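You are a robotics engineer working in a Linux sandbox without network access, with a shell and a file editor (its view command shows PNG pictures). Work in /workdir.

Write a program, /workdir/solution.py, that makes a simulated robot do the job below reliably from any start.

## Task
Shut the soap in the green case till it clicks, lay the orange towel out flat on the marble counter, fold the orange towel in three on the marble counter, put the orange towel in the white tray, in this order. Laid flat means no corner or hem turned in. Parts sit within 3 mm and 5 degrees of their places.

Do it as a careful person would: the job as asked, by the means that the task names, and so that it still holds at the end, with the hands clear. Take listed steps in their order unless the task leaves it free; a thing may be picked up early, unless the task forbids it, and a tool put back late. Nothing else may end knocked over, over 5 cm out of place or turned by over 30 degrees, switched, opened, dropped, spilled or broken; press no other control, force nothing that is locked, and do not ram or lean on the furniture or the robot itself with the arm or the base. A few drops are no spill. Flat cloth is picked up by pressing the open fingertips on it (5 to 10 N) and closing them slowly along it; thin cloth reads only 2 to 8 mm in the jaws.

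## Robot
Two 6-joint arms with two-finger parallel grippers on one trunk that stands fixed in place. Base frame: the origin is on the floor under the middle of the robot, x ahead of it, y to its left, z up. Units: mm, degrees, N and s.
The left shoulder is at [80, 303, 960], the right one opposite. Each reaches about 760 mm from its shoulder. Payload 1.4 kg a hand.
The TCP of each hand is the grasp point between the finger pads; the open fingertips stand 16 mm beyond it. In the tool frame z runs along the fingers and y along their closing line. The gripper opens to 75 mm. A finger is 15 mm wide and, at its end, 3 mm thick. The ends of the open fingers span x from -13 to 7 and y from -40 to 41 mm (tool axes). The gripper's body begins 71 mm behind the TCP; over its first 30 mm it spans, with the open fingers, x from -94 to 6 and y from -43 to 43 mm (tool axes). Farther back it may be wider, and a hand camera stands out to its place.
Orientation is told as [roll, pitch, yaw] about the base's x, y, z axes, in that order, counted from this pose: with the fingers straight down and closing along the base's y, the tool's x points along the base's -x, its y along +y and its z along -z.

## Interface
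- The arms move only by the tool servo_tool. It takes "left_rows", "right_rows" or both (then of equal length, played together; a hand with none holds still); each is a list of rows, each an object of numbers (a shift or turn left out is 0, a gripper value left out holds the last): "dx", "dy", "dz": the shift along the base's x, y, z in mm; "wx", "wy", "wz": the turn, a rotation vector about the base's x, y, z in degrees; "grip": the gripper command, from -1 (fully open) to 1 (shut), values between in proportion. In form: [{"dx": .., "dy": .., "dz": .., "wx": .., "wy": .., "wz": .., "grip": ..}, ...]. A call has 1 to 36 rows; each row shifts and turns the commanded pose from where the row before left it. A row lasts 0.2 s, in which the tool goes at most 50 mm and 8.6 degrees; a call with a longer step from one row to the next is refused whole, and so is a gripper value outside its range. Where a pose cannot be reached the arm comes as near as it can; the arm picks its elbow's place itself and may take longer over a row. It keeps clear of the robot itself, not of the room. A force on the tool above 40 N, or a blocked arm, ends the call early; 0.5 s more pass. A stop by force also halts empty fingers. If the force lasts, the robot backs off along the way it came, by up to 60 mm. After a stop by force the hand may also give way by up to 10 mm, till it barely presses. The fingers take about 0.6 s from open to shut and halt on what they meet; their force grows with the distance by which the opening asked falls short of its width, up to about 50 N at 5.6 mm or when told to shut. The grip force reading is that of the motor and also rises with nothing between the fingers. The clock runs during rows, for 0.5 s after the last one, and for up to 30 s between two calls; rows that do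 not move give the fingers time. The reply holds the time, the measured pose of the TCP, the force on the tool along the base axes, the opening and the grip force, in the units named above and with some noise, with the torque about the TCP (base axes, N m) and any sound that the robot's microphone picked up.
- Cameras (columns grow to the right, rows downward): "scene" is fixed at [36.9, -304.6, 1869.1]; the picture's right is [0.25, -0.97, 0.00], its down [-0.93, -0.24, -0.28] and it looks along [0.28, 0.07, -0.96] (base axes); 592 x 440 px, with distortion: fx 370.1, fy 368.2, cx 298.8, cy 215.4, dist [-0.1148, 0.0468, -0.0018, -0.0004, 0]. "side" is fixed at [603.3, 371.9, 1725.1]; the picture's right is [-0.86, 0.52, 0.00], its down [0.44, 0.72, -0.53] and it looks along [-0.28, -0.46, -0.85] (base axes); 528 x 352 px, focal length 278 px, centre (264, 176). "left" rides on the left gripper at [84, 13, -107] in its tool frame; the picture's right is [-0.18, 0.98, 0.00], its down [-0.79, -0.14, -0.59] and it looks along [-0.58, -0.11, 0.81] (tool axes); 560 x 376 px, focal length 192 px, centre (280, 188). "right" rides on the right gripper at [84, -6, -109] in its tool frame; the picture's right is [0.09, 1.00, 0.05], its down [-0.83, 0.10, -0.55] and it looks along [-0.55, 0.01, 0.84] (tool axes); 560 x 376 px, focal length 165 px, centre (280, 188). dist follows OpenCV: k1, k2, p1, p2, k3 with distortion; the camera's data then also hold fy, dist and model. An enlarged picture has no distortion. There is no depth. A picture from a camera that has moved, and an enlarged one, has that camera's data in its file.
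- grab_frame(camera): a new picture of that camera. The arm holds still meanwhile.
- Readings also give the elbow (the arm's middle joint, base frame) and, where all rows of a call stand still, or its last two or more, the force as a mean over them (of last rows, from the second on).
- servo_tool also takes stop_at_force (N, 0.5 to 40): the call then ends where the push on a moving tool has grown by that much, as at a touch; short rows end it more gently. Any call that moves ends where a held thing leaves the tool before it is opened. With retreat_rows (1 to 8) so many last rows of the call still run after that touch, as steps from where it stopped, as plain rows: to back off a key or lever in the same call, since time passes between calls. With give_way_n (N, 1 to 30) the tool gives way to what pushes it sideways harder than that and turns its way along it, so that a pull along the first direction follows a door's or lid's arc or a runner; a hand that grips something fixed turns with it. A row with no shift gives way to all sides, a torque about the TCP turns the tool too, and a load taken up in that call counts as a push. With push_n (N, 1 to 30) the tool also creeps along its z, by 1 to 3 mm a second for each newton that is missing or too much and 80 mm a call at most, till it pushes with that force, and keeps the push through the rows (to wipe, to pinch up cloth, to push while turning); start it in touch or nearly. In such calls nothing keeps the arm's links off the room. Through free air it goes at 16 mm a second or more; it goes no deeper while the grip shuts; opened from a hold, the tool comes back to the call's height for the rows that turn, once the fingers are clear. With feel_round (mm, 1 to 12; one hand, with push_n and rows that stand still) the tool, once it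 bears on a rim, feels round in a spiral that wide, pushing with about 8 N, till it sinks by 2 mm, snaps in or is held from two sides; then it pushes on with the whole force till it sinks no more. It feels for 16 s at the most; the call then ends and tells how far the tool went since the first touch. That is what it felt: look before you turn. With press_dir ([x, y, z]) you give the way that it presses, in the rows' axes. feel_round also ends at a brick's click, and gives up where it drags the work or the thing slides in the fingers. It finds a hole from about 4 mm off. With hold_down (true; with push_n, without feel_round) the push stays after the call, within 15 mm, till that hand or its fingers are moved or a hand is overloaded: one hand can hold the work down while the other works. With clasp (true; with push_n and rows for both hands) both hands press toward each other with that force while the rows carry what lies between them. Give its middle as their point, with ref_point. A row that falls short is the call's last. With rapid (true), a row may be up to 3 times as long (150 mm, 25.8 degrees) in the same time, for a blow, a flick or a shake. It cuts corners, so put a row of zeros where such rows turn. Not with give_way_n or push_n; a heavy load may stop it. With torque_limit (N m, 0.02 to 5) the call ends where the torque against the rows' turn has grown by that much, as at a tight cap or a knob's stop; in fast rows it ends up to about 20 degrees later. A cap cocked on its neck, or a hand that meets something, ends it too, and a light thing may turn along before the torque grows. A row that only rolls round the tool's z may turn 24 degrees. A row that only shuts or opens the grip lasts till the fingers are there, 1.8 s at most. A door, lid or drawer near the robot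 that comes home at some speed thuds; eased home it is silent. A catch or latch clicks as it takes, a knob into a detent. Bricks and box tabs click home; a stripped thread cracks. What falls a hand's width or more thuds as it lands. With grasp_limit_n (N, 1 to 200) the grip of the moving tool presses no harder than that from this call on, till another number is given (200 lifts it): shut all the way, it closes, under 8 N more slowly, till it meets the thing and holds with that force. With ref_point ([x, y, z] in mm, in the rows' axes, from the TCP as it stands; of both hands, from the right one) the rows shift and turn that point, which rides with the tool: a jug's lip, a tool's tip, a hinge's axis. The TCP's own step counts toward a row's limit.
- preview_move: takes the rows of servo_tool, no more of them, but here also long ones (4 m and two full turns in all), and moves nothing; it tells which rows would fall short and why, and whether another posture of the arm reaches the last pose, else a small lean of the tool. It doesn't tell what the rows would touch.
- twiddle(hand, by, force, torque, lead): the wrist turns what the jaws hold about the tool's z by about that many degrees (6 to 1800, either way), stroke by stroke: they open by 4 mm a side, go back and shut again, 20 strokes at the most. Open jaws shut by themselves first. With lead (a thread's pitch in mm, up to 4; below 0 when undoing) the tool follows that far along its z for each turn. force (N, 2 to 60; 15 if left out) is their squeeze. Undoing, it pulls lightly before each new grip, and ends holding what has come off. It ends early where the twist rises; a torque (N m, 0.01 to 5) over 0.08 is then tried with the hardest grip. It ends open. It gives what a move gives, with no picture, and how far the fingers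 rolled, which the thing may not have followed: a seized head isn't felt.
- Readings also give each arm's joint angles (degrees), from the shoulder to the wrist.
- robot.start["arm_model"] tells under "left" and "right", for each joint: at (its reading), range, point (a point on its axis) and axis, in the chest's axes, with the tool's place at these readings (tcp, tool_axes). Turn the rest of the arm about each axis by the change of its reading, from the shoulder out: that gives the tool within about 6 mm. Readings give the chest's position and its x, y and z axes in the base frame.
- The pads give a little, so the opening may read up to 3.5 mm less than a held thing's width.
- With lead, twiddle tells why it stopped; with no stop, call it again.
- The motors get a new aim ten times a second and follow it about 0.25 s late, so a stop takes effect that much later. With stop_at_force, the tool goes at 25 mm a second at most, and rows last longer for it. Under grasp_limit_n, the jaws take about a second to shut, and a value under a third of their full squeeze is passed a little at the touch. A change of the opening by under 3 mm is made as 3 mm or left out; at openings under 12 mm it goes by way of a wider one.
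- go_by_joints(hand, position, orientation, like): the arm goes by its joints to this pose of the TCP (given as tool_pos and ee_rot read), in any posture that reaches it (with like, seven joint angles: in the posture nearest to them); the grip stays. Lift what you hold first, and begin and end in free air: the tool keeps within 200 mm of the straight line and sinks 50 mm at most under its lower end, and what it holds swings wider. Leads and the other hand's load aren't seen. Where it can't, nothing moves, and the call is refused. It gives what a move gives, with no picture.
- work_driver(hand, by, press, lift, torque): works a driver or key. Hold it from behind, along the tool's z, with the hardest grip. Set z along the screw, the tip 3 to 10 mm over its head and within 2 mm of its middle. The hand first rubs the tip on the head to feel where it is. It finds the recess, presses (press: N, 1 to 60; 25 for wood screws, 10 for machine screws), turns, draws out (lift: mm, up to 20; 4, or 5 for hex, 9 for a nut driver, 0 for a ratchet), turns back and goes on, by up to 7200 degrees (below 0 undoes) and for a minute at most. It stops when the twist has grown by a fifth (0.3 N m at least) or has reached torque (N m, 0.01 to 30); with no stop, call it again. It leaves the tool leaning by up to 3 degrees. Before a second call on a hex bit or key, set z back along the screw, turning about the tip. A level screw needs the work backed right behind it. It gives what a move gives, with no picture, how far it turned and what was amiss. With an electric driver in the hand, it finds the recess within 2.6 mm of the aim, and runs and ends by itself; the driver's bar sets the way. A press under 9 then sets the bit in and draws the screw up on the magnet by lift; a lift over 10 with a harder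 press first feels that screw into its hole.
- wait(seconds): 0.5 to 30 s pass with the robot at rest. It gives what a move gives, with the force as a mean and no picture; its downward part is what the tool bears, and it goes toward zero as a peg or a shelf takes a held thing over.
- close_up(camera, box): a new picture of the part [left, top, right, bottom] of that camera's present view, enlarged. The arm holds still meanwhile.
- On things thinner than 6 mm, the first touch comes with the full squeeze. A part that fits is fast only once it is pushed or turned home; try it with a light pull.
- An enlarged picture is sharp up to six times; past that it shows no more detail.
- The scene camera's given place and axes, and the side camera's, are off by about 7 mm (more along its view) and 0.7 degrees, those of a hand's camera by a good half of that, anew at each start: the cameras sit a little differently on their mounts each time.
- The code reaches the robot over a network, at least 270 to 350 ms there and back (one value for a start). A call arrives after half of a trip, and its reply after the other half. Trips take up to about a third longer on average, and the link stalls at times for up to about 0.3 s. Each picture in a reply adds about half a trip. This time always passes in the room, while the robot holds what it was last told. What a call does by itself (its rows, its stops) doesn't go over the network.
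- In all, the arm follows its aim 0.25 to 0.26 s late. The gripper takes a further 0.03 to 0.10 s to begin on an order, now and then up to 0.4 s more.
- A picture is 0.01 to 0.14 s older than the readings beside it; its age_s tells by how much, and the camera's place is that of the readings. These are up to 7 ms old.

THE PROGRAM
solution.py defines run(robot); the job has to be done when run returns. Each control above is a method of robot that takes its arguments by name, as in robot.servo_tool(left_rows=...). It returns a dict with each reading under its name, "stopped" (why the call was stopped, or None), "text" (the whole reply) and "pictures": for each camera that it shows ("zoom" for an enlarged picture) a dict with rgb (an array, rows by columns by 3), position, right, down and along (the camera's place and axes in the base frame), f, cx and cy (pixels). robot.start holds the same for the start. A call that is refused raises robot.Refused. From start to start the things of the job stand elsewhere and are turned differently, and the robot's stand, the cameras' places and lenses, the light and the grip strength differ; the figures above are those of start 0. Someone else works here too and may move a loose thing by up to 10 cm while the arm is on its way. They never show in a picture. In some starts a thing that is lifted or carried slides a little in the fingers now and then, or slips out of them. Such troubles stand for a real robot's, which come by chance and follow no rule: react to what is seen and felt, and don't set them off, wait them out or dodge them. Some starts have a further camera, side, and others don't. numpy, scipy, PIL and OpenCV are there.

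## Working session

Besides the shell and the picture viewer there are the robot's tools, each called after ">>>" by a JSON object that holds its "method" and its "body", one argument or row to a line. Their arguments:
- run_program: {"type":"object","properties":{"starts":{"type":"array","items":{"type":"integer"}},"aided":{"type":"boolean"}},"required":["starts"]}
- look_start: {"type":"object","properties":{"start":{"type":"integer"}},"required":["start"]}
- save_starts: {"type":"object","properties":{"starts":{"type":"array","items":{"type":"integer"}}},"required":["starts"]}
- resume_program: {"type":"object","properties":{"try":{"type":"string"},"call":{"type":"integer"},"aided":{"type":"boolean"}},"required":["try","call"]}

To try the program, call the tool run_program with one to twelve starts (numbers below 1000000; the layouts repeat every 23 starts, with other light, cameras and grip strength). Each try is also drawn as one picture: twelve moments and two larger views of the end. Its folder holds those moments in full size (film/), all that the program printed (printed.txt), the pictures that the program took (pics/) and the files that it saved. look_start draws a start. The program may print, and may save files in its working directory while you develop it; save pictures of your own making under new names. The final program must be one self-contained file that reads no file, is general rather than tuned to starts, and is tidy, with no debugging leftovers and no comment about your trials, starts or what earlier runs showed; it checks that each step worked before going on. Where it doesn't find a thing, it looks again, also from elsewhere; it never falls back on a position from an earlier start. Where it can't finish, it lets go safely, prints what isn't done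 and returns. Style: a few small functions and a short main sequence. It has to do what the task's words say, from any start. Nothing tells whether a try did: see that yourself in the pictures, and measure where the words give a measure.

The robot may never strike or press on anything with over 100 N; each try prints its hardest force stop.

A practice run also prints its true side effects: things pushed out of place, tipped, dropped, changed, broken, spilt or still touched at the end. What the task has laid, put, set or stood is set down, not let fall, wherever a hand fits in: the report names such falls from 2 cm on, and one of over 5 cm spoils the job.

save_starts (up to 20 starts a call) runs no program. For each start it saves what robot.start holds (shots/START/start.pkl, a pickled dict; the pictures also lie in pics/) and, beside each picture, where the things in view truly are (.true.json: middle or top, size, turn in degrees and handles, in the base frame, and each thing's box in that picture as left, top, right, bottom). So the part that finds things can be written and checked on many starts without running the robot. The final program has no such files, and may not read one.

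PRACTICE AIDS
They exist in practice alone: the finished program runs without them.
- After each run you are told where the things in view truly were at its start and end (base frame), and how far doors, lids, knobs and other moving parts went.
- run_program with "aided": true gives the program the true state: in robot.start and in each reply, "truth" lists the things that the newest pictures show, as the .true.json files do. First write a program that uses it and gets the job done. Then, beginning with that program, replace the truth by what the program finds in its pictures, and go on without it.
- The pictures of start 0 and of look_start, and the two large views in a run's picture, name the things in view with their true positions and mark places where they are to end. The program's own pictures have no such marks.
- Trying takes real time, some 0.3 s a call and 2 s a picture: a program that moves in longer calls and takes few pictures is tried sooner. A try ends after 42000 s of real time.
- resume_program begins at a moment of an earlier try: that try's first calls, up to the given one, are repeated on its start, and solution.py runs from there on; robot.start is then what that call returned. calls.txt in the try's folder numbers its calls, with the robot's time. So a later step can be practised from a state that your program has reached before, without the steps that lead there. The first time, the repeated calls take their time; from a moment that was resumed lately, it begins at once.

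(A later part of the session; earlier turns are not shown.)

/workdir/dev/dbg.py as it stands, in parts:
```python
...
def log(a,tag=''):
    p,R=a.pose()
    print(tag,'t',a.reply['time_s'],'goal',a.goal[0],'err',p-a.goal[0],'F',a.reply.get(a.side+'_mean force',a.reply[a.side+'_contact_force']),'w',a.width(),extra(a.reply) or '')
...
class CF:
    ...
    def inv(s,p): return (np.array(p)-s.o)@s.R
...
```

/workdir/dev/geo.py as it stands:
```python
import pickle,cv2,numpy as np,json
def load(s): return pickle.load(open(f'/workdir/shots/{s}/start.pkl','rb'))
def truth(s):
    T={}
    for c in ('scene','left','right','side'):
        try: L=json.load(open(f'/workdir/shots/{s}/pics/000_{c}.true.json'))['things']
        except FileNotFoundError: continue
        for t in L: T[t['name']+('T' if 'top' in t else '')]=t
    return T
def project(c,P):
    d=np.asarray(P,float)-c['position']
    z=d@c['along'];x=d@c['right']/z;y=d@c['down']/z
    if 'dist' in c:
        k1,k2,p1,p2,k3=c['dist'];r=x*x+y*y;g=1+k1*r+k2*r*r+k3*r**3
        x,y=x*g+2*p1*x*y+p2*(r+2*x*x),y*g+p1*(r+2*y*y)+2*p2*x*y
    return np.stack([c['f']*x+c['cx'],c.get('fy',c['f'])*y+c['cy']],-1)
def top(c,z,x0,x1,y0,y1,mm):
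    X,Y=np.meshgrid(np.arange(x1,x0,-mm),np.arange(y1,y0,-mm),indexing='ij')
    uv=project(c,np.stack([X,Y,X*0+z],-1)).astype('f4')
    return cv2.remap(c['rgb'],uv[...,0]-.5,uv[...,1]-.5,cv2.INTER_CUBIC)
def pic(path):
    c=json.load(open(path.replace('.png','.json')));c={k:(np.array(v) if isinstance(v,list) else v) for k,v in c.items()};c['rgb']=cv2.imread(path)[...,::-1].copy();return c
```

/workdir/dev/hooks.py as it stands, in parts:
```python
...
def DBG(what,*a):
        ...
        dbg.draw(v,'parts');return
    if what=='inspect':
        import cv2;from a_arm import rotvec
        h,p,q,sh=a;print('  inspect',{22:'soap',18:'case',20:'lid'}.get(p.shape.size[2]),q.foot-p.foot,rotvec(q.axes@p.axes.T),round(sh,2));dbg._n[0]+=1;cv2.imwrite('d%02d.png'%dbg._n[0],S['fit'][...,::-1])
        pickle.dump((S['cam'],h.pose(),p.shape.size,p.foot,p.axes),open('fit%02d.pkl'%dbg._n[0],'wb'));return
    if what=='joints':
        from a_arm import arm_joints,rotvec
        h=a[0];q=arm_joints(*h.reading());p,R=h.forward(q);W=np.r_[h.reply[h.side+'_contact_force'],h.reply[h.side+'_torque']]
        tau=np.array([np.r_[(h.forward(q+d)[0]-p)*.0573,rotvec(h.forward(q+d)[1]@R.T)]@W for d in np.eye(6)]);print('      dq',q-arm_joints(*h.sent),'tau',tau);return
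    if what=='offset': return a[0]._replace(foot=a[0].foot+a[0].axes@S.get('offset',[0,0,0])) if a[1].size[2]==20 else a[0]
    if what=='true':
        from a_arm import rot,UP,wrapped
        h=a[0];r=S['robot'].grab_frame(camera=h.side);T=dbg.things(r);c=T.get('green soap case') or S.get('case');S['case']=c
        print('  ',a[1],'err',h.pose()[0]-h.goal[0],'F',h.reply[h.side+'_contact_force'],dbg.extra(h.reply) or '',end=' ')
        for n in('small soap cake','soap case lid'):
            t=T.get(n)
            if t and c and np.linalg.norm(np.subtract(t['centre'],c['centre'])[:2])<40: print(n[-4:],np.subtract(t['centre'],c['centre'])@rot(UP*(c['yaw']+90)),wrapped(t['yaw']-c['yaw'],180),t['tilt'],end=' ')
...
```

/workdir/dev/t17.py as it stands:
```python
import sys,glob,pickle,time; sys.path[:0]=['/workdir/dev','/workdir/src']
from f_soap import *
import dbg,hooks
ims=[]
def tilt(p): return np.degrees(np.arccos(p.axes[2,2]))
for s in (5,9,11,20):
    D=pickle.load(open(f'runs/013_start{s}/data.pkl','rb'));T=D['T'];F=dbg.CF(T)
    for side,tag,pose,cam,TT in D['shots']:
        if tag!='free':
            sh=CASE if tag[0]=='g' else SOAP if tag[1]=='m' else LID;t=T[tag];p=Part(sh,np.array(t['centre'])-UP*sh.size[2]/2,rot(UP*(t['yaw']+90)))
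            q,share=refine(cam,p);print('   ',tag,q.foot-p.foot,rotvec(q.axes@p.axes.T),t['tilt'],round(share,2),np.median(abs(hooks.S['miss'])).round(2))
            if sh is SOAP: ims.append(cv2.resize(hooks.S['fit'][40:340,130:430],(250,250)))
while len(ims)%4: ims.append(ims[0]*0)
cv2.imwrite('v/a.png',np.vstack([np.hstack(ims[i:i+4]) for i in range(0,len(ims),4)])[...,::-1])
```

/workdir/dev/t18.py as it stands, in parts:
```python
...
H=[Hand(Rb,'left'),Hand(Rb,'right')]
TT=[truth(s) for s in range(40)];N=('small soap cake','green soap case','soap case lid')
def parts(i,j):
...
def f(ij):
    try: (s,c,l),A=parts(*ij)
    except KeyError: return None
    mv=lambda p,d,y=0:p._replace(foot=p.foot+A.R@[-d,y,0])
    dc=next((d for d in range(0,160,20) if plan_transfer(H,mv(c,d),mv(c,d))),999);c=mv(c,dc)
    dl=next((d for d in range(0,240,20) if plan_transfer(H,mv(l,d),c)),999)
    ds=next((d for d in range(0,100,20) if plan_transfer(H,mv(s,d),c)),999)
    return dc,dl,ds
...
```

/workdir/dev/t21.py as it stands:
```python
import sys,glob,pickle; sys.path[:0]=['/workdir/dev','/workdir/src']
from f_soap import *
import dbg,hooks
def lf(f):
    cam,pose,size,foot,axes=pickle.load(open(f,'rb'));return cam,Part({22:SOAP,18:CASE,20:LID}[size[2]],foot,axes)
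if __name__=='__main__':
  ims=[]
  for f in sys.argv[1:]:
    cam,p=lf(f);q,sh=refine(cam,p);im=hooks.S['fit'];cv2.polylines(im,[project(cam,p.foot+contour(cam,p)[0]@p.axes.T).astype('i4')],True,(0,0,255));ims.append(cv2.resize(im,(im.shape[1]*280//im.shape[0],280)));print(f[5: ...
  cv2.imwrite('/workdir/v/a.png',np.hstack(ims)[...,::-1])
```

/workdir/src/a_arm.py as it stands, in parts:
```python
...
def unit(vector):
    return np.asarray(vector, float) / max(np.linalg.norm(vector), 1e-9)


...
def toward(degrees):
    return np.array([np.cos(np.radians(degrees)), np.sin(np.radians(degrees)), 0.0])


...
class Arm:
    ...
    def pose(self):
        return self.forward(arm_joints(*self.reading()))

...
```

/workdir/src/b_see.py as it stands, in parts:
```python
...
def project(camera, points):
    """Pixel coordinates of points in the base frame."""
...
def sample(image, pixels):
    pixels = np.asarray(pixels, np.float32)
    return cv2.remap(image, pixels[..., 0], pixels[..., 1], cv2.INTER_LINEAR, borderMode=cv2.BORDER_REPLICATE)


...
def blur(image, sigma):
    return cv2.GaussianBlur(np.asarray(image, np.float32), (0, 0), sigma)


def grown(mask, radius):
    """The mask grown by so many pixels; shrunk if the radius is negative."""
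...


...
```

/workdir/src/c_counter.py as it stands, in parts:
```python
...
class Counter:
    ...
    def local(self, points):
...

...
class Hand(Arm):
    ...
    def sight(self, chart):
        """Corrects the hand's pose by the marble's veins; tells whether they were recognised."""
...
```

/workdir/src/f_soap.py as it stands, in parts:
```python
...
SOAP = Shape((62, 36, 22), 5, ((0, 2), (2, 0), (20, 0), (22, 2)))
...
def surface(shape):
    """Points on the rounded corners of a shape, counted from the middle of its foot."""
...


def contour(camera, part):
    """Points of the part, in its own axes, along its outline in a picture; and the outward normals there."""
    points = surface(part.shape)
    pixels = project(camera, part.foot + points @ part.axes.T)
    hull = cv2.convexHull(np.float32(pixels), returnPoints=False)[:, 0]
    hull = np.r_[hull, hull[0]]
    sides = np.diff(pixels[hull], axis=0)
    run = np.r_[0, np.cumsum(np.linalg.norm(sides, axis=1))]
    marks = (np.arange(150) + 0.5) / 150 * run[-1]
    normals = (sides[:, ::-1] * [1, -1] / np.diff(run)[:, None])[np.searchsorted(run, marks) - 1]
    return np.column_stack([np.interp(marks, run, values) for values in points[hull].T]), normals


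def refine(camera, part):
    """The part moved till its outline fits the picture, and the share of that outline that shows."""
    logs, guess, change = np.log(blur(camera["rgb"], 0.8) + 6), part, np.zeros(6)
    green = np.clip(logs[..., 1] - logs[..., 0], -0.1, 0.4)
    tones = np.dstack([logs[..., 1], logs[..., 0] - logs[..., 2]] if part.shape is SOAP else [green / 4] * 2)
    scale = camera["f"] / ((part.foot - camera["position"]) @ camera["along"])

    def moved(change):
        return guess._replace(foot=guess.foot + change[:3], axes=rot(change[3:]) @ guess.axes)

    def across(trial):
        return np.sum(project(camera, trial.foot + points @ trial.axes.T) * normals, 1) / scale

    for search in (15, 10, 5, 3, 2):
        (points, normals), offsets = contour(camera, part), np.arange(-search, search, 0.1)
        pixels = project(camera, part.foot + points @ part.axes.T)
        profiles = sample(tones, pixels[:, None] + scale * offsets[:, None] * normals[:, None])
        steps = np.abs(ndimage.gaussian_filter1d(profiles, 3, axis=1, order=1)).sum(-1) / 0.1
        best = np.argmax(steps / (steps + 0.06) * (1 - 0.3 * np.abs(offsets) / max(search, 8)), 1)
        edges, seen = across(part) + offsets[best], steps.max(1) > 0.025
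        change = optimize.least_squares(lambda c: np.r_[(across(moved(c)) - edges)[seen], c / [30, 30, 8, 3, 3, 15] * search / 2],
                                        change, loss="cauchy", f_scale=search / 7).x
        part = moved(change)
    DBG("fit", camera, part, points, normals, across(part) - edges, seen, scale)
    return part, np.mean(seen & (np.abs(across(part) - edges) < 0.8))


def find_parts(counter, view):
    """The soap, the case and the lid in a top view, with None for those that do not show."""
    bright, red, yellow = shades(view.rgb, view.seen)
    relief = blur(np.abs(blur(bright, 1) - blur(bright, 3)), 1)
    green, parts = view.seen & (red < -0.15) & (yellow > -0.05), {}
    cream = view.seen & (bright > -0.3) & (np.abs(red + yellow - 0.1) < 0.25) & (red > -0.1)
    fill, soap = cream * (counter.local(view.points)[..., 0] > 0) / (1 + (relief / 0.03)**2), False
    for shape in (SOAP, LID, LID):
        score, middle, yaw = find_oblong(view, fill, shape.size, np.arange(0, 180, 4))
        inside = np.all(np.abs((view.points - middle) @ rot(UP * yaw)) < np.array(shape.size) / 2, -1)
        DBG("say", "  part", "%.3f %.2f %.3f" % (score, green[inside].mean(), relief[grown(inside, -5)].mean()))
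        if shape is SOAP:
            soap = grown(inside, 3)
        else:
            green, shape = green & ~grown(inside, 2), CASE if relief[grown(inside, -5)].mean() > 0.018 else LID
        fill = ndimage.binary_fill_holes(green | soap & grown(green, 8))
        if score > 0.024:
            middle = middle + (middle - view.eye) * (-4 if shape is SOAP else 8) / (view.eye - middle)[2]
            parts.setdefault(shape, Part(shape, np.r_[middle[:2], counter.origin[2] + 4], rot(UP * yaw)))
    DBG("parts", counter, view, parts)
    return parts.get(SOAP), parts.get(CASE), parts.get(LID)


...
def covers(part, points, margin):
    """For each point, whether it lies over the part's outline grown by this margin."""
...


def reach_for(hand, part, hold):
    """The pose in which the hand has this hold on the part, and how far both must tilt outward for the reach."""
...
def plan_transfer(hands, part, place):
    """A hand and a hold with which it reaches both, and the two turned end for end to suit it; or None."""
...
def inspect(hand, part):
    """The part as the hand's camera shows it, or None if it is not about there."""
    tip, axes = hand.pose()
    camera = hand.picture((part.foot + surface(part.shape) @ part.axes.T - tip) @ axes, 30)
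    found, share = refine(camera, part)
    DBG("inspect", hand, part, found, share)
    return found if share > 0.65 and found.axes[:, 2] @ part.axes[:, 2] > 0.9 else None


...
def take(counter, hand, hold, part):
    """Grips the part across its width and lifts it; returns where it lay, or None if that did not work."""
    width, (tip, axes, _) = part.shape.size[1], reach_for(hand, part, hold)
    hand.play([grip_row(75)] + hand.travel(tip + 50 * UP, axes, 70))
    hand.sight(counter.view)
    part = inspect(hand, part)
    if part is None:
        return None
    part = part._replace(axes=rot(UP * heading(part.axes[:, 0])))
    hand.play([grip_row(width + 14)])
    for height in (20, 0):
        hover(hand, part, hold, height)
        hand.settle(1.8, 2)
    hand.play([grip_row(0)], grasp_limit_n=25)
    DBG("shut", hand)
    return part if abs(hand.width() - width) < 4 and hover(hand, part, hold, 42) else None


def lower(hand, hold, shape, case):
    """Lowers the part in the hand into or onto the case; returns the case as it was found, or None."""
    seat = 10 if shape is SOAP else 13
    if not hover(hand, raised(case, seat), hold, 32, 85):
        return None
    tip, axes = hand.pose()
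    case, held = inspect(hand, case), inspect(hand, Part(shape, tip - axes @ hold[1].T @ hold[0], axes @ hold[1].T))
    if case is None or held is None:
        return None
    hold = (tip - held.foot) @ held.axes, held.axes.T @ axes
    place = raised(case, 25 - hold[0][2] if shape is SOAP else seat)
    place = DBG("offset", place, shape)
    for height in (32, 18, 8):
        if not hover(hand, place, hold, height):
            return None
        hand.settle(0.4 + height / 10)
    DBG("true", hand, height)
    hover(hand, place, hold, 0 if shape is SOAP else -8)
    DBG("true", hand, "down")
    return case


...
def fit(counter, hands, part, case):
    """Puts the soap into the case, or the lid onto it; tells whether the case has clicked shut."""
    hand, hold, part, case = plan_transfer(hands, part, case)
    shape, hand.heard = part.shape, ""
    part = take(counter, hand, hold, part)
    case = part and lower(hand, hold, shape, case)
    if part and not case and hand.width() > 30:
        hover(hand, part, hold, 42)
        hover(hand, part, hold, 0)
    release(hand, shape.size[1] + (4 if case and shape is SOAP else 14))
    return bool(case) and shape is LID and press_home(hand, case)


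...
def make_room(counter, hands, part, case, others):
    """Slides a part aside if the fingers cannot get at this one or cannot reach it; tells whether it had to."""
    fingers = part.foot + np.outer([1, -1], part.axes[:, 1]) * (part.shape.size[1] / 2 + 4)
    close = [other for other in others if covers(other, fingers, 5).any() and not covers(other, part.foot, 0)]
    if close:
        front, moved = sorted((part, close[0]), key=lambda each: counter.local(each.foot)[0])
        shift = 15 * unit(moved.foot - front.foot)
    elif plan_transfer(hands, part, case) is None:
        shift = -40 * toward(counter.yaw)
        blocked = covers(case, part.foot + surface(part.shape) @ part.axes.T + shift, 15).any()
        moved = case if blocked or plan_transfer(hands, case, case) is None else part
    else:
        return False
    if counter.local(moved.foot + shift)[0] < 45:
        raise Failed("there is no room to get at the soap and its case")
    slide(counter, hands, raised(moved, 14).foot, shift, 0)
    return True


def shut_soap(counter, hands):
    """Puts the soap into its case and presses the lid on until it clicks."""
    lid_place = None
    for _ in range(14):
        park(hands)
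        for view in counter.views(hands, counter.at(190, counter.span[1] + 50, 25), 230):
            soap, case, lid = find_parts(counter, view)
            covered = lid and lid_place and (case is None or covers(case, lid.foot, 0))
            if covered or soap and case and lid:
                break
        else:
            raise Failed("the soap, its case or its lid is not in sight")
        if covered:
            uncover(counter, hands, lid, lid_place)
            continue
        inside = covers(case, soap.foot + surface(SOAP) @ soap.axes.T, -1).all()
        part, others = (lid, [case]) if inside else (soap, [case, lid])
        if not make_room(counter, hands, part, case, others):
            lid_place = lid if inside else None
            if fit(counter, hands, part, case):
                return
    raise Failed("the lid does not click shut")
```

View /workdir/v/a.png

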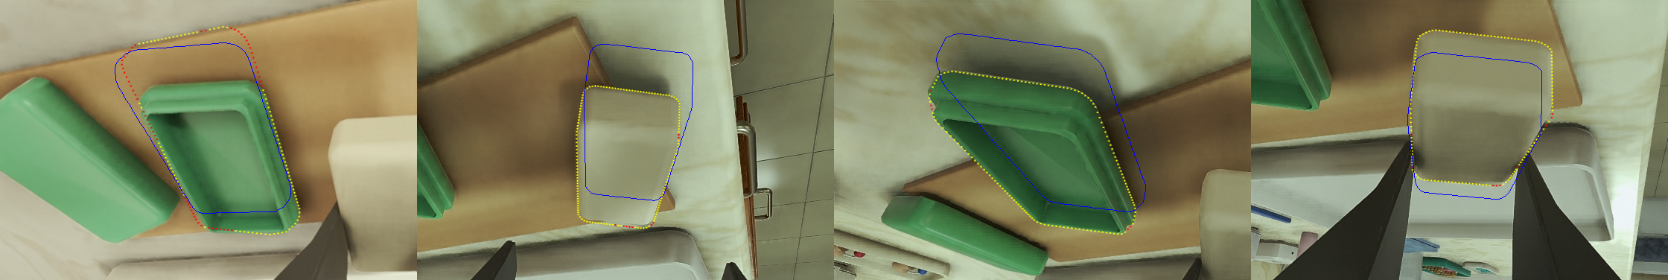

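```bash
cd /workdir && python - <<'E'
s=open('src/f_soap.py').read()
a=s.index('def refine');b=s.index('def find_parts')
s=s[:a]+'''def edge_strength(tones, pixels, normals, sigma):
    """How surely, from 0 to 1, an edge runs through these pixels at right angles to the normals."""
    smooth = blur(tones, sigma)
    steps = np.abs(sample(smooth, pixels + sigma * normals) - sample(smooth, pixels - sigma * normals)).sum(-1)
    return steps / (steps + 0.05)


def refine(camera, guess):
    """The part moved till its outline fits the picture, and the share of that outline that shows."""
    red, green, blue = np.moveaxis(np.log(camera["rgb"] + 6.0), -1, 0)
    tones = np.dstack([green, red - blue] if guess.shape is SOAP else [np.clip(green - red, 0.12, 0.4) / 2] * 2)
    scale = camera["f"] / ((guess.foot - camera["position"]) @ camera["along"])

    def moved(change):
        return guess._replace(foot=guess.foot + change[:3], axes=rot(change[3:]) @ guess.axes)

    def misses(change):
        return np.sum((project(camera, placed(moved(change), points)) - edges) * normals, 1) / scale

    (points, normals), shifts = contour(camera, guess), np.mgrid[-24:25:2, -24:25:2, -10:11:5].reshape(3, -1, 1).T[0]
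    strengths = edge_strength(tones, project(camera, placed(guess, points) + shifts[:, None]), normals, 0.9 * scale)
    change = np.r_[shifts[strengths.mean(1).argmax()], 0.0, 0.0, 0.0]
    for search in (7, 5, 3, 2):
        (points, normals), offsets = contour(camera, moved(change)), np.arange(-search, search, 0.1)[:, None]
        pixels = project(camera, placed(moved(change), points)) + scale * offsets[:, None] * normals
        strengths = edge_strength(tones, pixels, normals, 1.3) * (1 - 0.02 * np.abs(offsets))
        edges, seen = pixels[strengths.argmax(0), np.arange(len(points))], strengths.max(0) > 0.25
        change = optimize.least_squares(lambda c: np.r_[misses(c)[seen], search * c / [60, 60, 20, 6, 6, 30]], change,
                                        loss="cauchy", f_scale=search / 7).x
    DBG("fit", camera, moved(change), points, normals, misses(change), seen, scale)
    return moved(change), np.mean(seen & (np.abs(misses(change)) < 0.8))


'''+s[b:]
s=s.replace('''def contour(''','''def placed(part, points=None):
    """Points given in the part's own axes, or else its surface, in the base frame."""
    return part.foot + (surface(part.shape) if points is None else points) @ part.axes.T


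def contour(''')
s=s.replace("project(camera, part.foot + points @ part.axes.T)","project(camera, placed(part))").replace("part.foot + surface(part.shape) @ part.axes.T","placed(part)").replace("soap.foot + surface(SOAP) @ soap.axes.T","placed(soap)")
s=s.replace("np.mgrid[-24:25:2, -24:25:2, -10:11:5].reshape(3, -1, 1).T[0]","np.mgrid[-24:25:2, -24:25:2, -10:11:5].reshape(3, -1).T")
s=s.replace('''        DBG("say", "  part", "%.3f %.2f %.3f" % (score, green[inside].mean(), relief[grown(inside, -5)].mean()))
''','''        DBG("say", "  |", "part", "%.3f" % score)
        if score < 0.026:
            fill = green
            continue
''').replace('''        if score > 0.024:
            middle = middle + (middle - view.eye) * (-4 if shape is SOAP else 8) / (view.eye - middle)[2]
            parts''','''        middle = middle + (middle - view.eye) * (-4 if shape is SOAP else 8) / (view.eye - middle)[2]
        parts''')
s=s.replace('''        return None
    tip, axes = hand.pose()
    case, held''','''        return None
    hand.sight(counter.view)
    tip, axes = hand.pose()
    case, held''').replace("def lower(hand,","def lower(counter, hand,").replace("and lower(hand,","and lower(counter, hand,")
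s=s.replace('''        shift = -40 * toward(counter.yaw)
        blocked = covers(case, placed(part) + shift, 15).any()
        moved = case if blocked or plan_transfer(hands, case, case) is None else part
''','''        moved, other = (part, case) if plan_transfer(hands, case, case) else (case, part)
        shift = counter.axes @ [-50, 0, 0]
        if covers(other, np.r_[placed(moved), [moved.foot]] + shift, 10).any():
            shift = counter.axes @ [-10, -60, 0]
''')
open('src/f_soap.py','w').write(s)
s=open('dev/t18.py').read()
a=s.index("    mv=lambda");b=s.index("if __name__")
s=s[:a]+'''    out=''
    for k in range(9):
        pl=plan_transfer(H,l,c)
        if pl: return out+' %d %d'%(reach_for(pl[0],pl[2],pl[1])[2]>0,reach_for(pl[0],pl[3],pl[1])[2])
        m,o=(l,c) if plan_transfer(H,c,c) else (c,s);sh=A.R@[-50,0,0];t='n'
        if covers(o,np.r_[placed(m),[m.foot]]+sh,10).any(): sh=A.R@[-10,-60,0];t='r'
        if A.inv(m.foot+sh)[0]<-112: return out+'FAIL'
        if m is l: l=l._replace(foot=l.foot+sh);out+=t
        else: c=c._replace(foot=c.foot+sh);out+=t.upper()
    return out+'FAIL'
import f_soap;f_soap.DBG=lambda *a:0
if __name__=='__main__':
    from collections import Counter as K
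    rng=np.random.default_rng(0);ij=[(i,i) for i in range(60)]+rng.integers(0,60,(400,2)).tolist()
    r=Pool(2).map(f,ij);print({i:x for i,x in enumerate(r[:60]) if x!=' 0 0'});print(K(r))
'''
s=s.replace("range(40)]","range(60)]")
open('dev/t18.py','w').write(s)
E
python dev/t21.py runs/039_start22/fit03.pkl runs/039_start15/fit0[234].pkl; python dev/t17.py | awk '{printf "%s ",$(NF-1)}'; python dev/t18.py
```

```text
039_start22/fit03.pkl [ 3.6 16.1 -1.1] [ 1.3  0.6 -0.7] 1.0
039_start15/fit02.pkl [6.5 9.8 7.8] [ 2.  -0.3 -0.8] 0.81
039_start15/fit03.pkl [8.2 5.  9.6] [ 0.5 -0.8 -1.6] 0.95
039_start15/fit04.pkl [-2.3 -7.9 -2.1] [-2.4 -1.  -3.1] 0.86
0.95 0.98 1.0 1.0 0.94 0.93 0.97 0.95 1.0 1.0 0.93 0.92 1.0 1.0 1.0 1.0 0.97 0.95 0.91 0.92 1.0 1.0 0.97 0.94 {12: ' 1 0', 15: 'nrrrn 1 3', 18: 'rn 1 0', 22: ' 1 0', 25: ' 1 0', 26: 'rrn 1 0', 27: 'rrn 0 9', 29: 'n 1 0', 38: 'n 1 9', 40: 'rn 1 9', 41: 'rnn 0 0', 45: 'rrn 1 6', 48: 'rrn 1 0', 58: 'rrn 1 0'}
Counter({' 0 0': 341, ' 1 0': 48, 'rrn 1 0': 7, 'rn 1 0': 5, 'r 1 0': 5, 'n 1 0': 4, 'n 1 9': 3, 'rrnn 1 0': 3, 'nrnnFAIL': 3, 'rrnn 0 0': 3, 'rr 1 0': 3, 'rrn 0 0': 3, 'rnn 0 0': 2, 'rrn 1 6': 2, 'rrnnnFAIL': 2, 'rrn 0 6': 2, 'r 1 3': 2, 'n 0 0': 2, 'nrrn 1 3': 2, 'rn 0 9': 2, 'nrrrn 1 3': 1, 'rrn 0 9': 1, 'rn 1 9': 1, 'rnn 1 0': 1, 'rrn 1 9': 1, 'rrnnn 1 3': 1, 'rr 1 9': 1, 'nrrr 1 0': 1, 'rrn 1 3': 1, ' 1 6': 1, 'rnn 1 3': 1, 'nrn 1 0': 1, 'Nnnrrrn 1 9': 1, 'rrnnn 1 9': 1, 'Nnr 1 3': 1, 'r 1 9': 1})
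```

```bash
cd /workdir && python - <<'E'
s=open('src/f_soap.py').read()
a=s.index("    if close:\n");b=s.index("    if counter.local(moved.foot + shift)")
s=s[:a]+'''    if not close and plan_transfer(hands, part, case):
        return False
    front, moved = sorted((part, close[0] if close else case), key=lambda each: counter.local(each.foot)[0])
    shift = 15 * unit(moved.foot - front.foot) if close else counter.axes @ [-50, 0, 0]
    if not close and covers(front, np.r_[placed(moved), [moved.foot]] + shift, 10).any():
        shift = counter.axes @ [-10, -60, 0]
'''+s[b:]
open('src/f_soap.py','w').write(s)
s=open('dev/t18.py').read()
s=s.replace("(l,c) if plan_transfer(H,c,c) else (c,s)","sorted((l,c),key=lambda p:-A.inv(p.foot)[0])").replace("print({i:x for i,x in enumerate(r[:60]) if x!=' 0 0'});print(K(r))","print([x for x in r if x and x!=x.lower()])")
open('dev/t18.py','w').write(s)
E
python dev/t18.py
cat > dev/dg.sh <<'E'
#!/bin/bash
# digest: dg.sh RUN [starts]   (env: X = extra grep -v pattern, N = max lines per start)
for d in /workdir/runs/$1_start${2:-*}; do echo "== ${d##*/}"; grep -vE "^  sight|^$|^True|^  File|^    |^Traceback${X:+|$X}" $d/log.txt | awk '/^  \|/{printf "%s:%s ",$2,$3;next}{print}' | uniq | sed -E 's/ +/ /g; s/\.0\b//g; s/\[ /[/g; s/\. / /g; s/,//g' | cut -c1-${W:-170} | head -${N:-32}; done
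E
sed -i "s/print('      dq'/print('  dq'/" dev/hooks.py
```

```text
['nrnnNFAIL', 'rrnnnN 0 3', 'rrnnnNFAIL', 'rrnnNn 1 0', 'nrnnNFAIL', 'nrnnNFAIL', 'nrrrnnN 1 9', 'rrnnNn 1 0', 'rrnnN 0 3']
```

>>> {"method": "run_program", "body": {
  "starts": [27,26,22],
  "aided": true
}}

```text
start 27: the program ran to its end; ended at 138 s after 66 calls; force stops 0; side effects: soap cake is still touched; picture: runs/041_start27/film.png
truly, at the start (base frame, mm): green soap case middle [567.0, 48.0, 779.0], turned -2.0 degrees; small soap cake middle [448.0, 60.0, 781.0], turned -125.0 degrees; soap case lid middle [643.0, 37.0, 780.0], turned 173.0 degrees; orange towel middle [583.0, -489.0, 783.0], its own corners [[526.0, -412.0, 767.0], [663.0, -468.0, 767.0], [716.0, -468.0, 805.0], [507.0, -578.0, 767.0]], 31% lying open; marble counter top [530.0, 71.0, 764.0], turned -84.0 degrees; white tray top [533.0, 245.0, 768.0], turned 8.0 degrees; white tray middle [533.0, 245.0, 776.0], turned 8.0 degrees; blue face flannel middle [665.0, 476.0, 769.0], its own corners [[643.0, 384.0, 767.0], [644.0, 386.0, 773.0], [614.0, 551.0, 773.0], [611.0, 550.0, 767.0]], 56% lying open; soap board middle [561.0, 50.0, 767.0], turned -2.0 degrees
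truly, at the end (base frame, mm): green soap case middle [561.0, 46.0, 779.0], turned -4.0 degrees; small soap cake middle [106.0, 567.0, 1004.0], turned -13.0 degrees; soap case lid middle [643.0, 37.0, 780.0], turned 173.0 degrees; orange towel middle [583.0, -489.0, 783.0], its own corners [[526.0, -412.0, 767.0], [663.0, -468.0, 767.0], [716.0, -468.0, 805.0], [507.0, -578.0, 767.0]], 31% lying open; marble counter top [530.0, 71.0, 764.0], turned -84.0 degrees; white tray top [533.0, 245.0, 768.0], turned 8.0 degrees
truly, parts that move: top hearing drawer slides from 0 (shut) to 380 (open) mm: 0 at the start, 0 to 0 on the way, 0 at the end; wednesday lid turns from 0 (shut) to 115 (open) degrees: -0 at the start, -0 to -0 on the way, -0 at the end; tuesday lid turns from 0 (shut) to 115 (open) degrees: -0 at the start, -0 to -0 on the way, -0 at the end; thursday lid turns from 0 (shut) to 115 (open) degrees: -0 at the start, -0 to -0 on the way, -0 at the end; monday lid turns from 0 (shut) to 115 (open) degrees: -0 at the start, -0 to -0 on the way, -0 at the end; crusher lever turns from 0 (shut) to 80 (open) degrees: 80 at the start, 80 to 80 on the way, 80 at the end; top tablet drawer slides from 0 (shut) to 380 (open) mm: 0 at the start, 0 to 0 on the way, 0 at the end
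None  Failed('the soap, its case or its lid is not in sight')

start 26: the program ran to its end; ended at 626 s after 297 calls; force stops 1, the hardest at 40 N; side effects: none; picture: runs/041_start26/film.png
truly, at the start (base frame, mm): green soap case middle [582.0, 154.0, 783.0], turned -36.0 degrees; small soap cake middle [515.0, 191.0, 785.0], turned 5.0 degrees; soap case lid middle [709.0, 212.0, 784.0], turned -63.0 degrees; orange towel middle [640.0, -401.0, 787.0], its own corners [[590.0, -318.0, 771.0], [720.0, -393.0, 771.0], [801.0, -382.0, 774.0], [552.0, -485.0, 774.0]], 32% lying open; marble counter top [581.0, 205.0, 768.0], turned -87.0 degrees; white tray top [592.0, 387.0, 772.0], turned 1.0 degrees; white tray middle [592.0, 387.0, 781.0], turned 1.0 degrees
truly, at the end (base frame, mm): green soap case middle [445.0, 34.0, 777.0], turned 50.0 degrees; small soap cake middle [447.0, 32.0, 784.0], turned -131.0 degrees; soap case lid middle [466.0, 47.0, 791.0], turned -150.0 degrees; orange towel middle [640.0, -401.0, 787.0], its own corners [[590.0, -318.0, 771.0], [720.0, -393.0, 771.0], [801.0, -382.0, 774.0], [552.0, -485.0, 774.0]], 32% lying open; marble counter top [581.0, 205.0, 768.0], turned -87.0 degrees; white tray top [592.0, 387.0, 772.0], turned 1.0 degrees; soap board middle [590.0, 188.0, 771.0], turned -1.0 degrees; top hearing drawer middle [624.0, -8.0, 586.0], slid to 0.0 (shut 0.0, open 380.0); tablet middle [725.0, -113.0, 775.0], turned 3.0 degrees; tablet crusher middle [774.0, 54.0, 801.0], turned -7.0 degrees; tablet middle [728.0, -158.0, 775.0], turned 3.0 degrees; tablet middle [765.0, -111.0, 775.0], turned 3.0 degrees; tablet counting tray middle [748.0, -157.0, 773.0], turned -87.0 degrees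; crusher lever middle [783.0, 127.0, 912.0], turned to 80.0 degrees (shut 0.0, open 80.0); tablet middle [730.0, -203.0, 775.0], turned 3.0 degrees; tablet middle [767.0, -156.0, 775.0], turned 3.0 degrees
truly, parts that move: top hearing drawer slides from 0 (shut) to 380 (open) mm: 0 at the start, 0 to 0 on the way, 0 at the end; crusher lever turns from 0 (shut) to 80 (open) degrees: 80 at the start, 80 to 80 on the way, 80 at the end; sunday lid turns from 0 (shut) to 115 (open) degrees: -0 at the start, -0 to -0 on the way, -0 at the end; monday lid turns from 0 (shut) to 115 (open) degrees: -0 at the start, -0 to -0 on the way, -0 at the end; tuesday lid turns from 0 (shut) to 115 (open) degrees: -0 at the start, -0 to -0 on the way, -0 at the end; wednesday lid turns from 0 (shut) to 115 (open) degrees: -0 at the start, -0 to -0 on the way, -0 at the end; thursday lid turns from 0 (shut) to 115 (open) degrees: -0 at the start, -0 to -0 on the way, -0 at the end; friday lid turns from 0 (shut) to 115 (open) degrees: -0 at the start, -0 to -0 on the way, -0 at the end
None  Failed('the lid does not click shut')

start 22: the program ran to its end; ended at 763 s after 446 calls; force stops 0; side effects: none; picture: runs/041_start22/film.png
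truly, at the start (base frame, mm): green soap case middle [554.0, 258.0, 786.0], turned -15.0 degrees; small soap cake middle [458.0, 219.0, 788.0], turned 10.0 degrees; soap case lid middle [633.0, 237.0, 787.0], turned -172.0 degrees; orange towel middle [494.0, -276.0, 791.0], its own corners [[464.0, -183.0, 774.0], [573.0, -285.0, 774.0], [614.0, -290.0, 813.0], [386.0, -339.0, 775.0]], 32% lying open; marble counter top [550.0, 270.0, 771.0], turned -96.0 degrees; white tray top [578.0, 439.0, 775.0], turned -10.0 degrees; white tray middle [578.0, 439.0, 784.0], turned -10.0 degrees; tablet counting tray middle [652.0, -124.0, 776.0], turned -65.0 degrees; soap board middle [553.0, 255.0, 774.0], turned -9.0 degrees
truly, at the end (base frame, mm): green soap case middle [518.0, 237.0, 786.0], turned 4.0 degrees; small soap cake middle [522.0, 235.0, 793.0], turned -177.0 degrees; soap case lid middle [628.0, 221.0, 787.0], turned -168.0 degrees; orange towel middle [494.0, -276.0, 791.0], its own corners [[464.0, -183.0, 774.0], [573.0, -285.0, 774.0], [614.0, -290.0, 813.0], [386.0, -339.0, 775.0]], 32% lying open; marble counter top [550.0, 270.0, 771.0], turned -96.0 degrees; white tray top [578.0, 439.0, 775.0], turned -10.0 degrees; soap board middle [552.0, 249.0, 774.0], turned -9.0 degrees; tablet crusher middle [783.0, 109.0, 804.0], turned -26.0 degrees; crusher lever middle [816.0, 174.0, 915.0], turned to 80.0 degrees (shut 0.0, open 80.0); white tray middle [578.0, 439.0, 784.0], turned -10.0 degrees; right hearing aid middle [859.0, 273.0, 780.0], turned -139.0 degrees; hearing aid dish middle [877.0, 289.0, 778.0], turned -139.0 degrees; left hearing aid middle [894.0, 304.0, 780.0], turned -139.0 degrees; comb middle [788.0, 446.0, 774.0], turned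 -88.0 degrees; rechargeable battery middle [908.0, 162.0, 796.0], turned -6.0 degrees; rechargeable battery middle [905.0, 132.0, 796.0], turned -6.0 degrees
truly, parts that move: top hearing drawer slides from 0 (shut) to 380 (open) mm: 0 at the start, 0 to 0 on the way, 0 at the end; sunday lid turns from 0 (shut) to 115 (open) degrees: -0 at the start, -0 to -0 on the way, -0 at the end; crusher lever turns from 0 (shut) to 80 (open) degrees: 80 at the start, 80 to 80 on the way, 80 at the end; monday lid turns from 0 (shut) to 115 (open) degrees: -0 at the start, -0 to -0 on the way, -0 at the end; tuesday lid turns from 0 (shut) to 115 (open) degrees: -0 at the start, -0 to -0 on the way, -0 at the end; wednesday lid turns from 0 (shut) to 115 (open) degrees: -0 at the start, -0 to -0 on the way, -0 at the end; thursday lid turns from 0 (shut) to 115 (open) degrees: -0 at the start, -0 to -0 on the way, -0 at the end; top tablet drawer slides from 0 (shut) to 380 (open) mm: 0 at the start, 0 to 0 on the way, 0 at the end
None  Failed('the lid does not click shut')
```

```bash
cd /workdir && X='^plan|no sight|^w ' dev/dg.sh 040
```

```text
== 040_start*
grep: /workdir/runs/040_start*/log.txt: No such file or directory
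```

```bash
cd /workdir && N=45 X='^plan|no sight|^w |^   (12|18|24) err' dev/dg.sh 041 | awk '/dq/{n++; if(n>5) next} {print}' | cut -c1-150
```

```text
== 041_start22
part:0.046 part:0.055 part:0.053 inspect soap [0.9 -0.8 -0.8] [2.1 0.3 -0.3] 0.92
 inspect case [5.2 14.7 -0.8] [1.4 0.5 -0.4] 1
 inspect soap [0.1 -0.9 2.7] [-0.6 0.2 -0.2] 0.89
 8 err [-0.1 -0.6 1.3] F [-2.6 1.1 0.2] cake [3.4 -1.2 23 ] 1 1 case ([554 258 786] 0)
 down err [1.5 -1.2 3.3] F [1.6 0.5 2] cake [3.9 -3.1 17 ] 1 1 case ([554 258 786] 0)
 free err [-0.5 -0.9 -4.8] F [3.3 0.8 -1.4] cake [3.6 -2.2 7 ] -1 0 case ([553 258 786] 0)
part:0.040 part:0.053 part:0.032 inspect lid [-0.5 -4.6 0.2] [1.2 0.2 -1.7] 0.93
 inspect case [-44.3 13.3 0.2] [-3.1 21.6 15.1] 0.32
 inspect lid [1.4 -4.3 -1.3] [1 -9.1 -0.9] 0.95
 free err [4.8 -0.3 -1.1] F [8.4 0.2 0.8] cake [1.5 2.8 7 ] 3 0 case ([498 252 786] 0)
part:0.037 part:0.055 part:0.054 inspect lid [-0.5 -5.2 -0.2] [1.1 0.4 -1.1] 0.91
 inspect case [3.8 -1.5 -1.6] [-0.5 -0 -0 ] 0.77
 inspect lid [-3.2 2.9 0.3] [0.7 9.6 -0.9] 0.89
 8 err [-0.2 0.8 -0.3] F [-6.1 -1.2 1.3] cake [1.3 1.8 7 ] 3 0 lid [-4.3 -1.3 20 ] 1 1 case ([498 252 786] 0)
 down err [7.1 -1 15.5] F [-1 -0.1 10.5] cake [2.2 0.6 7 ] 2 0 lid [-3.5 -2.4 20 ] 0 2 case ([505 250 786] 0)
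 free err [1.5 -1.6 -1.9] F [0.5 0.3 -2.8] cake [2 -0.3 7 ] 2 0 lid [-5.1 -0.1 16 ] 0 5 case ([502 250 786] 0)
 6 err [4.8 -4.1 10.3] F [-4.2 0.4 12.3] cake [1.2 0.8 7 ] 2 0 lid [-6.1 0.1 16 ] 0 5 case ([506 249 786] 0)
 dq [0.2 -3.9 -2.1 0.1 -2.2 0.1] tau [-0.1 -4.6 -1.8 0.3 -0.8 0.1]
 dq [0.3 -5.6 -2.8 -1.3 -3.7 0.1] tau [1 -7.7 -4.9 -1 -0.7 -0.1]
 dq [0.3 -7.2 -3.9 -2.2 -4.7 0.1] tau [0.3 -9.4 -5.1 -0.4 -1.4 0 ]
 dq [0.6 -8.2 -4.8 -3 -6.4 -0.1] tau [0.8 -11.3 -6.6 -1 -1.6 -0.1]
 30 err [1.3 -10.6 -0.3] F [-3.3 3.2 32.1] cake [-0.8 1.2 6 ] 1 0 lid [-8.1 0.4 15 ] 0 5 case ([509 246 786] 0)
 dq [0.6 -9.8 -5.7 -4 -7.3 -0 ] tau [1.1 -13 -7.4 -1.1 -1.8 -0.1]
 end err [1.1 -1 -0.4] F [0.5 0.1 -1.7] cake [0.1 1 7 ] 1 0 lid [-7.1 -0.1 16 ] 0 5 case ([504 251 786] 0)
part:0.021 part:0.054 part:0.002 inspect lid [-4.9 -6.8 -0.2] [1.9 0.5 0.2] 0.79
 free err [-3.1 -3 -5.5] F [-14.5 -0.3 -1.7] cake [0.1 1 7 ] 1 0 case ([503 251 786] 0)
part:0.039 part:0.055 part:0.055 inspect lid [-0.5 -5.3 -0.1] [1.2 -0.2 -0.5] 0.91
 inspect case [2.8 -2.9 -0.8] [-0.6 -0.6 0.5] 0.59
 inspect lid [-2.7 3.4 -0 ] [1.6 8.9 0.2] 0.87
 free err [-4.7 -0.5 -10 ] F [8.8 0.5 0.7] cake [-1 0.1 7 ] 2 0 case ([502 251 786] 0)
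part:0.039 part:0.057 part:0.056 inspect lid [0.1 -5.3 -0.2] [1.1 -0.1 0.1] 0.96
 inspect case [2.5 -1.1 -1.2] [-0.6 -0.4 0.4] 0.73
 inspect lid [-3.1 5.2 -0 ] [1.5 8.9 -0.1] 0.89
 8 err [-0.5 -0 -0.5] F [-0.7 -0.3 2.4] cake [-1 0.1 7 ] 2 0 lid [-5.1 -0.5 20 ] 1 1 case ([502 251 786] 0)
 down err [0.3 0.1 14.2] F [-1.7 -0.8 9.7] cake [0 0 7.] 2 0 lid [-4.2 -1.6 20 ] 1 1 case ([502 250 786] 0)
 free err [1.4 0.1 -1.1] F [-0.2 -1.5 -4.2] cake [-1 0.1 7 ] 1 0 lid [-6.2 -1.4 19 ] 0 8 case ([502 251 786] 0)
 6 err [6.9 -3.1 13.6] F [1.2 0.5 14.4] cake [-0.1 -1 7 ] 1 0 lid [-7.8 -7.2 18 ] 1 4 case ([502 250 786] 0)
 30 err [1.4 -5 2.3] F [-6.7 1.8 33.8] cake [-1.1 -0.9 6 ] 1 0 lid [-7.7 -6.2 20 ] 2 11 case ([506 248 786] 0)
 end err [-0.7 -2.3 1.4] F [-1.2 -0.1 -3.5] cake [-2.3 -2.8 7 ] 2 0 lid [-9.9 -10.2 17 ] 2 16 case ([506 248 786] 0)
part:0.023 part:0.051 part:0.006 inspect lid [-6.2 -3.8 2.8] [6.6 13.9 3.7] 0.79
== 041_start26
part:0.044 part:0.052 part:0.051 inspect soap [0.7 9.3 -7.5] [-0.4 -0.1 -1.2] 1
 inspect case [3.6 -3.4 -4.4] [1.4 1.9 -2.3] 1
 inspect soap [0.5 1.1 0.4] [0.2 -0.6 0.1] 0.9
 8 err [1.4 -0.8 -0.5] F [2.9 -2.3 -1.8] cake [-1.8 -2.6 19 ] 0 3 case ([583 154 783] 0)
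 down err [1.5 -0.4 1.5] F [8.7 -4.9 3.5] cake [-1.9 -2.5 13 ] -1 4 case ([584 154 783] 0)
 free err [-1 2.3 -9.6] F [-7.6 2.1 -2] cake [-1.3 -3.4 7 ] 1 0 case ([582 155 783] 0)
part:0.036 part:0.051 part:0.051 pinch left at [282 181.] yaw 75 lean 35 err [3.4 1.1 10.5] 3.9 | part 0.036
part:0.052 part:0.051 pinch left at [286 143.] yaw 72 lean 39 err [6.9 -1.2 10.1] 3.2 | part 0.036
part:0.054 part:0.051 pinch left at [277 119.] yaw 75 lean 36 err [3.6 0.5 9.2] 2.8 | part 0.036
part:0.053 part:0.051 pinch left at [244 119.] yaw 68 lean 32 err [4.8 2.2 10.2] 4.1 | part 0.036
part:0.051 part:0.048 pinch left at [234 56.] yaw 63 lean 36 err [5.3 0.5 4.8] 3.7 | part 0.036
part:0.053 part:0.051 pinch left at [234 -5.] yaw 63 lean 38 err [2.7 1.4 3.2] 2 | part 0.036
part:0.051 part:0.051 pinch right at [185 -5.] yaw 119 lean 3 err [-18.9 -16 -2.8] 16.5 | part 0.036
part:0.053 part:0.051 inspect lid [2.5 0.1 -8.2] [-2.4 0.3 -2.1] 0.97
 inspect case [2 -1.8 -4.8] [-0.2 1.2 -2 ] 0.75
 inspect lid [0.9 -0.4 -2.1] [2 -6 0.1] 0.92
 8 err [-0.4 -1 1.9] F [7.2 -3.5 2] cake [-1.3 -3.4 7 ] 0 0 lid [3.6 0.1 23 ] 0 8 case ([582 155 783] 0)
 down err [0.2 -0.4 16.2] F [-1.8 0.6 7.8] cake [-1.3 -3.4 7 ] 1 0 lid [4.2 -0.7 23 ] 0 8 case ([582 155 783] 0)
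 free err [-2.1 0 -9.3] F [-7 2.8 -3.3] cake [-1.3 -3.4 7 ] 1 0 lid [3.6 0.1 16 ] 0 5 case ([583 155 783] 0)
 6 err [0.5 0.2 10.8] F [-12.3 4.3 10.9] cake [-1.3 -3.4 7 ] 1 0 lid [5 -0.1 16 ] 0 4 case ([583 155 783] 0)
 30 err [-1.6 4.9 0.2] F [-4.9 -1.7 31] cake [-1.3 -3.4 6 ] 0 0 lid [6.4 -0.3 16 ] 0 4 case ([586 157 783] 0)
 end err [-1.6 1.1 -1.9] F [-14.1 5.7 -0.7] cake [-1.3 -3.4 7 ] 0 0 lid [5 -0.1 16 ] 0 5 case ([587 158 783] 0)
part:0.021 part:0.051 part:0.004 inspect lid [-6.9 -5.6 -4.3] [-3.5 2.2 1.5] 0.99
 free err [-3.6 -2.5 -6.9] F [-7.4 4.3 -1.6] cake [-4.1 3 7 ] 0 0 case ([463 45 777] 0)
part:0.036 part:0.051 part:0.050 inspect lid [-0.1 2.9 -6.2] [-0.7 1.2 -0.6] 0.9
 inspect case [6 4.5 -9.1] [-1.1 -0.6 2.4] 0.87
 inspect lid [-2.7 1.2 4.4] [-0.3 0.3 -0.1] 0.85
 8 err [1.3 0.9 9 ] F [-2.9 -2.4 8.2] cake [-4.1 1.7 7 ] 0 0 lid [-0.3 -4.2 31 ] 0 7 case ([462 50 777] 0)
 down err [1.7 1.4 24 ] F [3.1 3.7 15.6] cake [-4.8 2.5 7 ] 0 0 lid [-1 -3.5 31 ] 0 7 case ([462 51 777] 0)
stopped: stopped in row 1 (right hand): the force on the tool passed its limit at 40 []
 free err [2.1 -0.1 1.4] F [7.7 7.4 -1.2] {'stops so far': '1 the hardest at 40 N'} cake [-4.9 1.1 7 ] 0 0 lid [-2.6 -6.2 21 ] 0 13 case ([462 51 777]
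 6 err [19.2 15.6 12.8] F [3.6 1.8 8.6] {'stops so far': '1 the hardest at 40 N'} cake [-0.2 -2.8 7 ] -2 0 lid [-8.6 -22.1 14 ] -20 29 case ([462 50 7
 30 err [23.9 17.7 -2.4] F [-4.1 -4.7 27.2] {'stops so far': '1 the hardest at 40 N'} cake [-4.5 -3.9 6 ] 0 0 lid [-7.8 -30.6 14 ] -20 29 case ([463 5
 end err [4.9 0.8 5.9] F [-10.1 -9.8 -2.4] {'stops so far': '1 the hardest at 40 N'} cake [-4.1 1.8 7 ] 0 0 lid [-7.7 -23.5 14 ] -20 30 case ([450 39 
part:0.020 part:0.045 part:0.007 inspect lid [-9.2 4.8 -9.3] [-14.5 27.7 0.3] 0.77
== 041_start27
part:0.040 part:0.057 part:0.055 inspect soap [3.5 -0.6 -1.3] [0.5 1.1 0.2] 0.99
 inspect case [2.3 -5.3 -2.5] [-0.3 0.1 0.4] 0.93
 inspect soap [-0.3 0.9 2.9] [2.1 -0.3 1.6] 0.85
 8 err [3.3 -3 7.6] F [1.6 0 8.5] cake [-8.8 -7.3 20 ] -1 10 case ([571 46 779] 0)
 down err [7 -4.9 15.4] F [7.2 -2.1 9.9] cake [-8.8 -7.3 20 ] -1 11 case ([575 44 779] 0)
 free err [-8 4.5 -20.2] F [-14.8 4.6 -1.7] cake [-3.6 -5.3 43 ] 6 20 case ([561 46 779] 0)
part:0.023 part:0.054 part:0.053 part:0.025 part:0.054 part:0.053 part:0.024 part:0.053 part:0.045 a_arm.Failed: the soap its case or its lid is not i
```

```bash
cd /workdir && grep -h plan runs/041_start27/log.txt | uniq | head -2; grep -h plan runs/041_start22/log.txt | uniq | head -4;  grep -h plan runs/041_start26/log.txt | uniq | head -5; ls runs/041_start22/fit*.pkl | head -12 | xargs -n1 basename | tr '\n' ' '; ls runs/041_start26/fit*.pkl | head -12| xargs -n1 basename | tr '\n' ' '; python dev/t21.py runs/041_start22/fit{10,11,12}.pkl $(ls runs/041_start26/fit*.pkl | sed -n '6p;9,10p')
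```

```text
plan 8.5 left -35.0
plan 0.0 left -10.0
plan 11.0 left -30.0
plan 10.5 left -25.0
plan 10.5 left 5.0
plan 5.0 left 10.0
plan inf left 15.0
plan 11.0 left 10.0
plan 3.5 right -15.0
plan 6.5 right -15.0
fit02.pkl fit03.pkl fit04.pkl fit06.pkl fit07.pkl fit08.pkl fit10.pkl fit11.pkl fit12.pkl fit14.pkl fit16.pkl fit17.pkl fit02.pkl fit03.pkl fit04.pkl fit20.pkl fit21.pkl fit22.pkl fit24.pkl fit26.pkl fit27.pkl fit28.pkl fit30.pkl fit32.pkl 041_start22/fit10.pkl [-0.5 -5.2 -0.2] [ 1.1  0.4 -1.1] 0.91
041_start22/fit11.pkl [ 3.8 -1.5 -1.6] [-0.5 -0.  -0. ] 0.77
041_start22/fit12.pkl [-3.2  2.9  0.3] [ 0.7  9.6 -0.9] 0.89
041_start26/fit22.pkl [ 0.9 -0.4 -2.1] [ 2.  -6.   0.1] 0.92
041_start26/fit27.pkl [ 6.   4.5 -9.1] [-1.1 -0.6  2.4] 0.87
041_start26/fit28.pkl [-2.7  1.2  4.4] [-0.3  0.3 -0.1] 0.85
```

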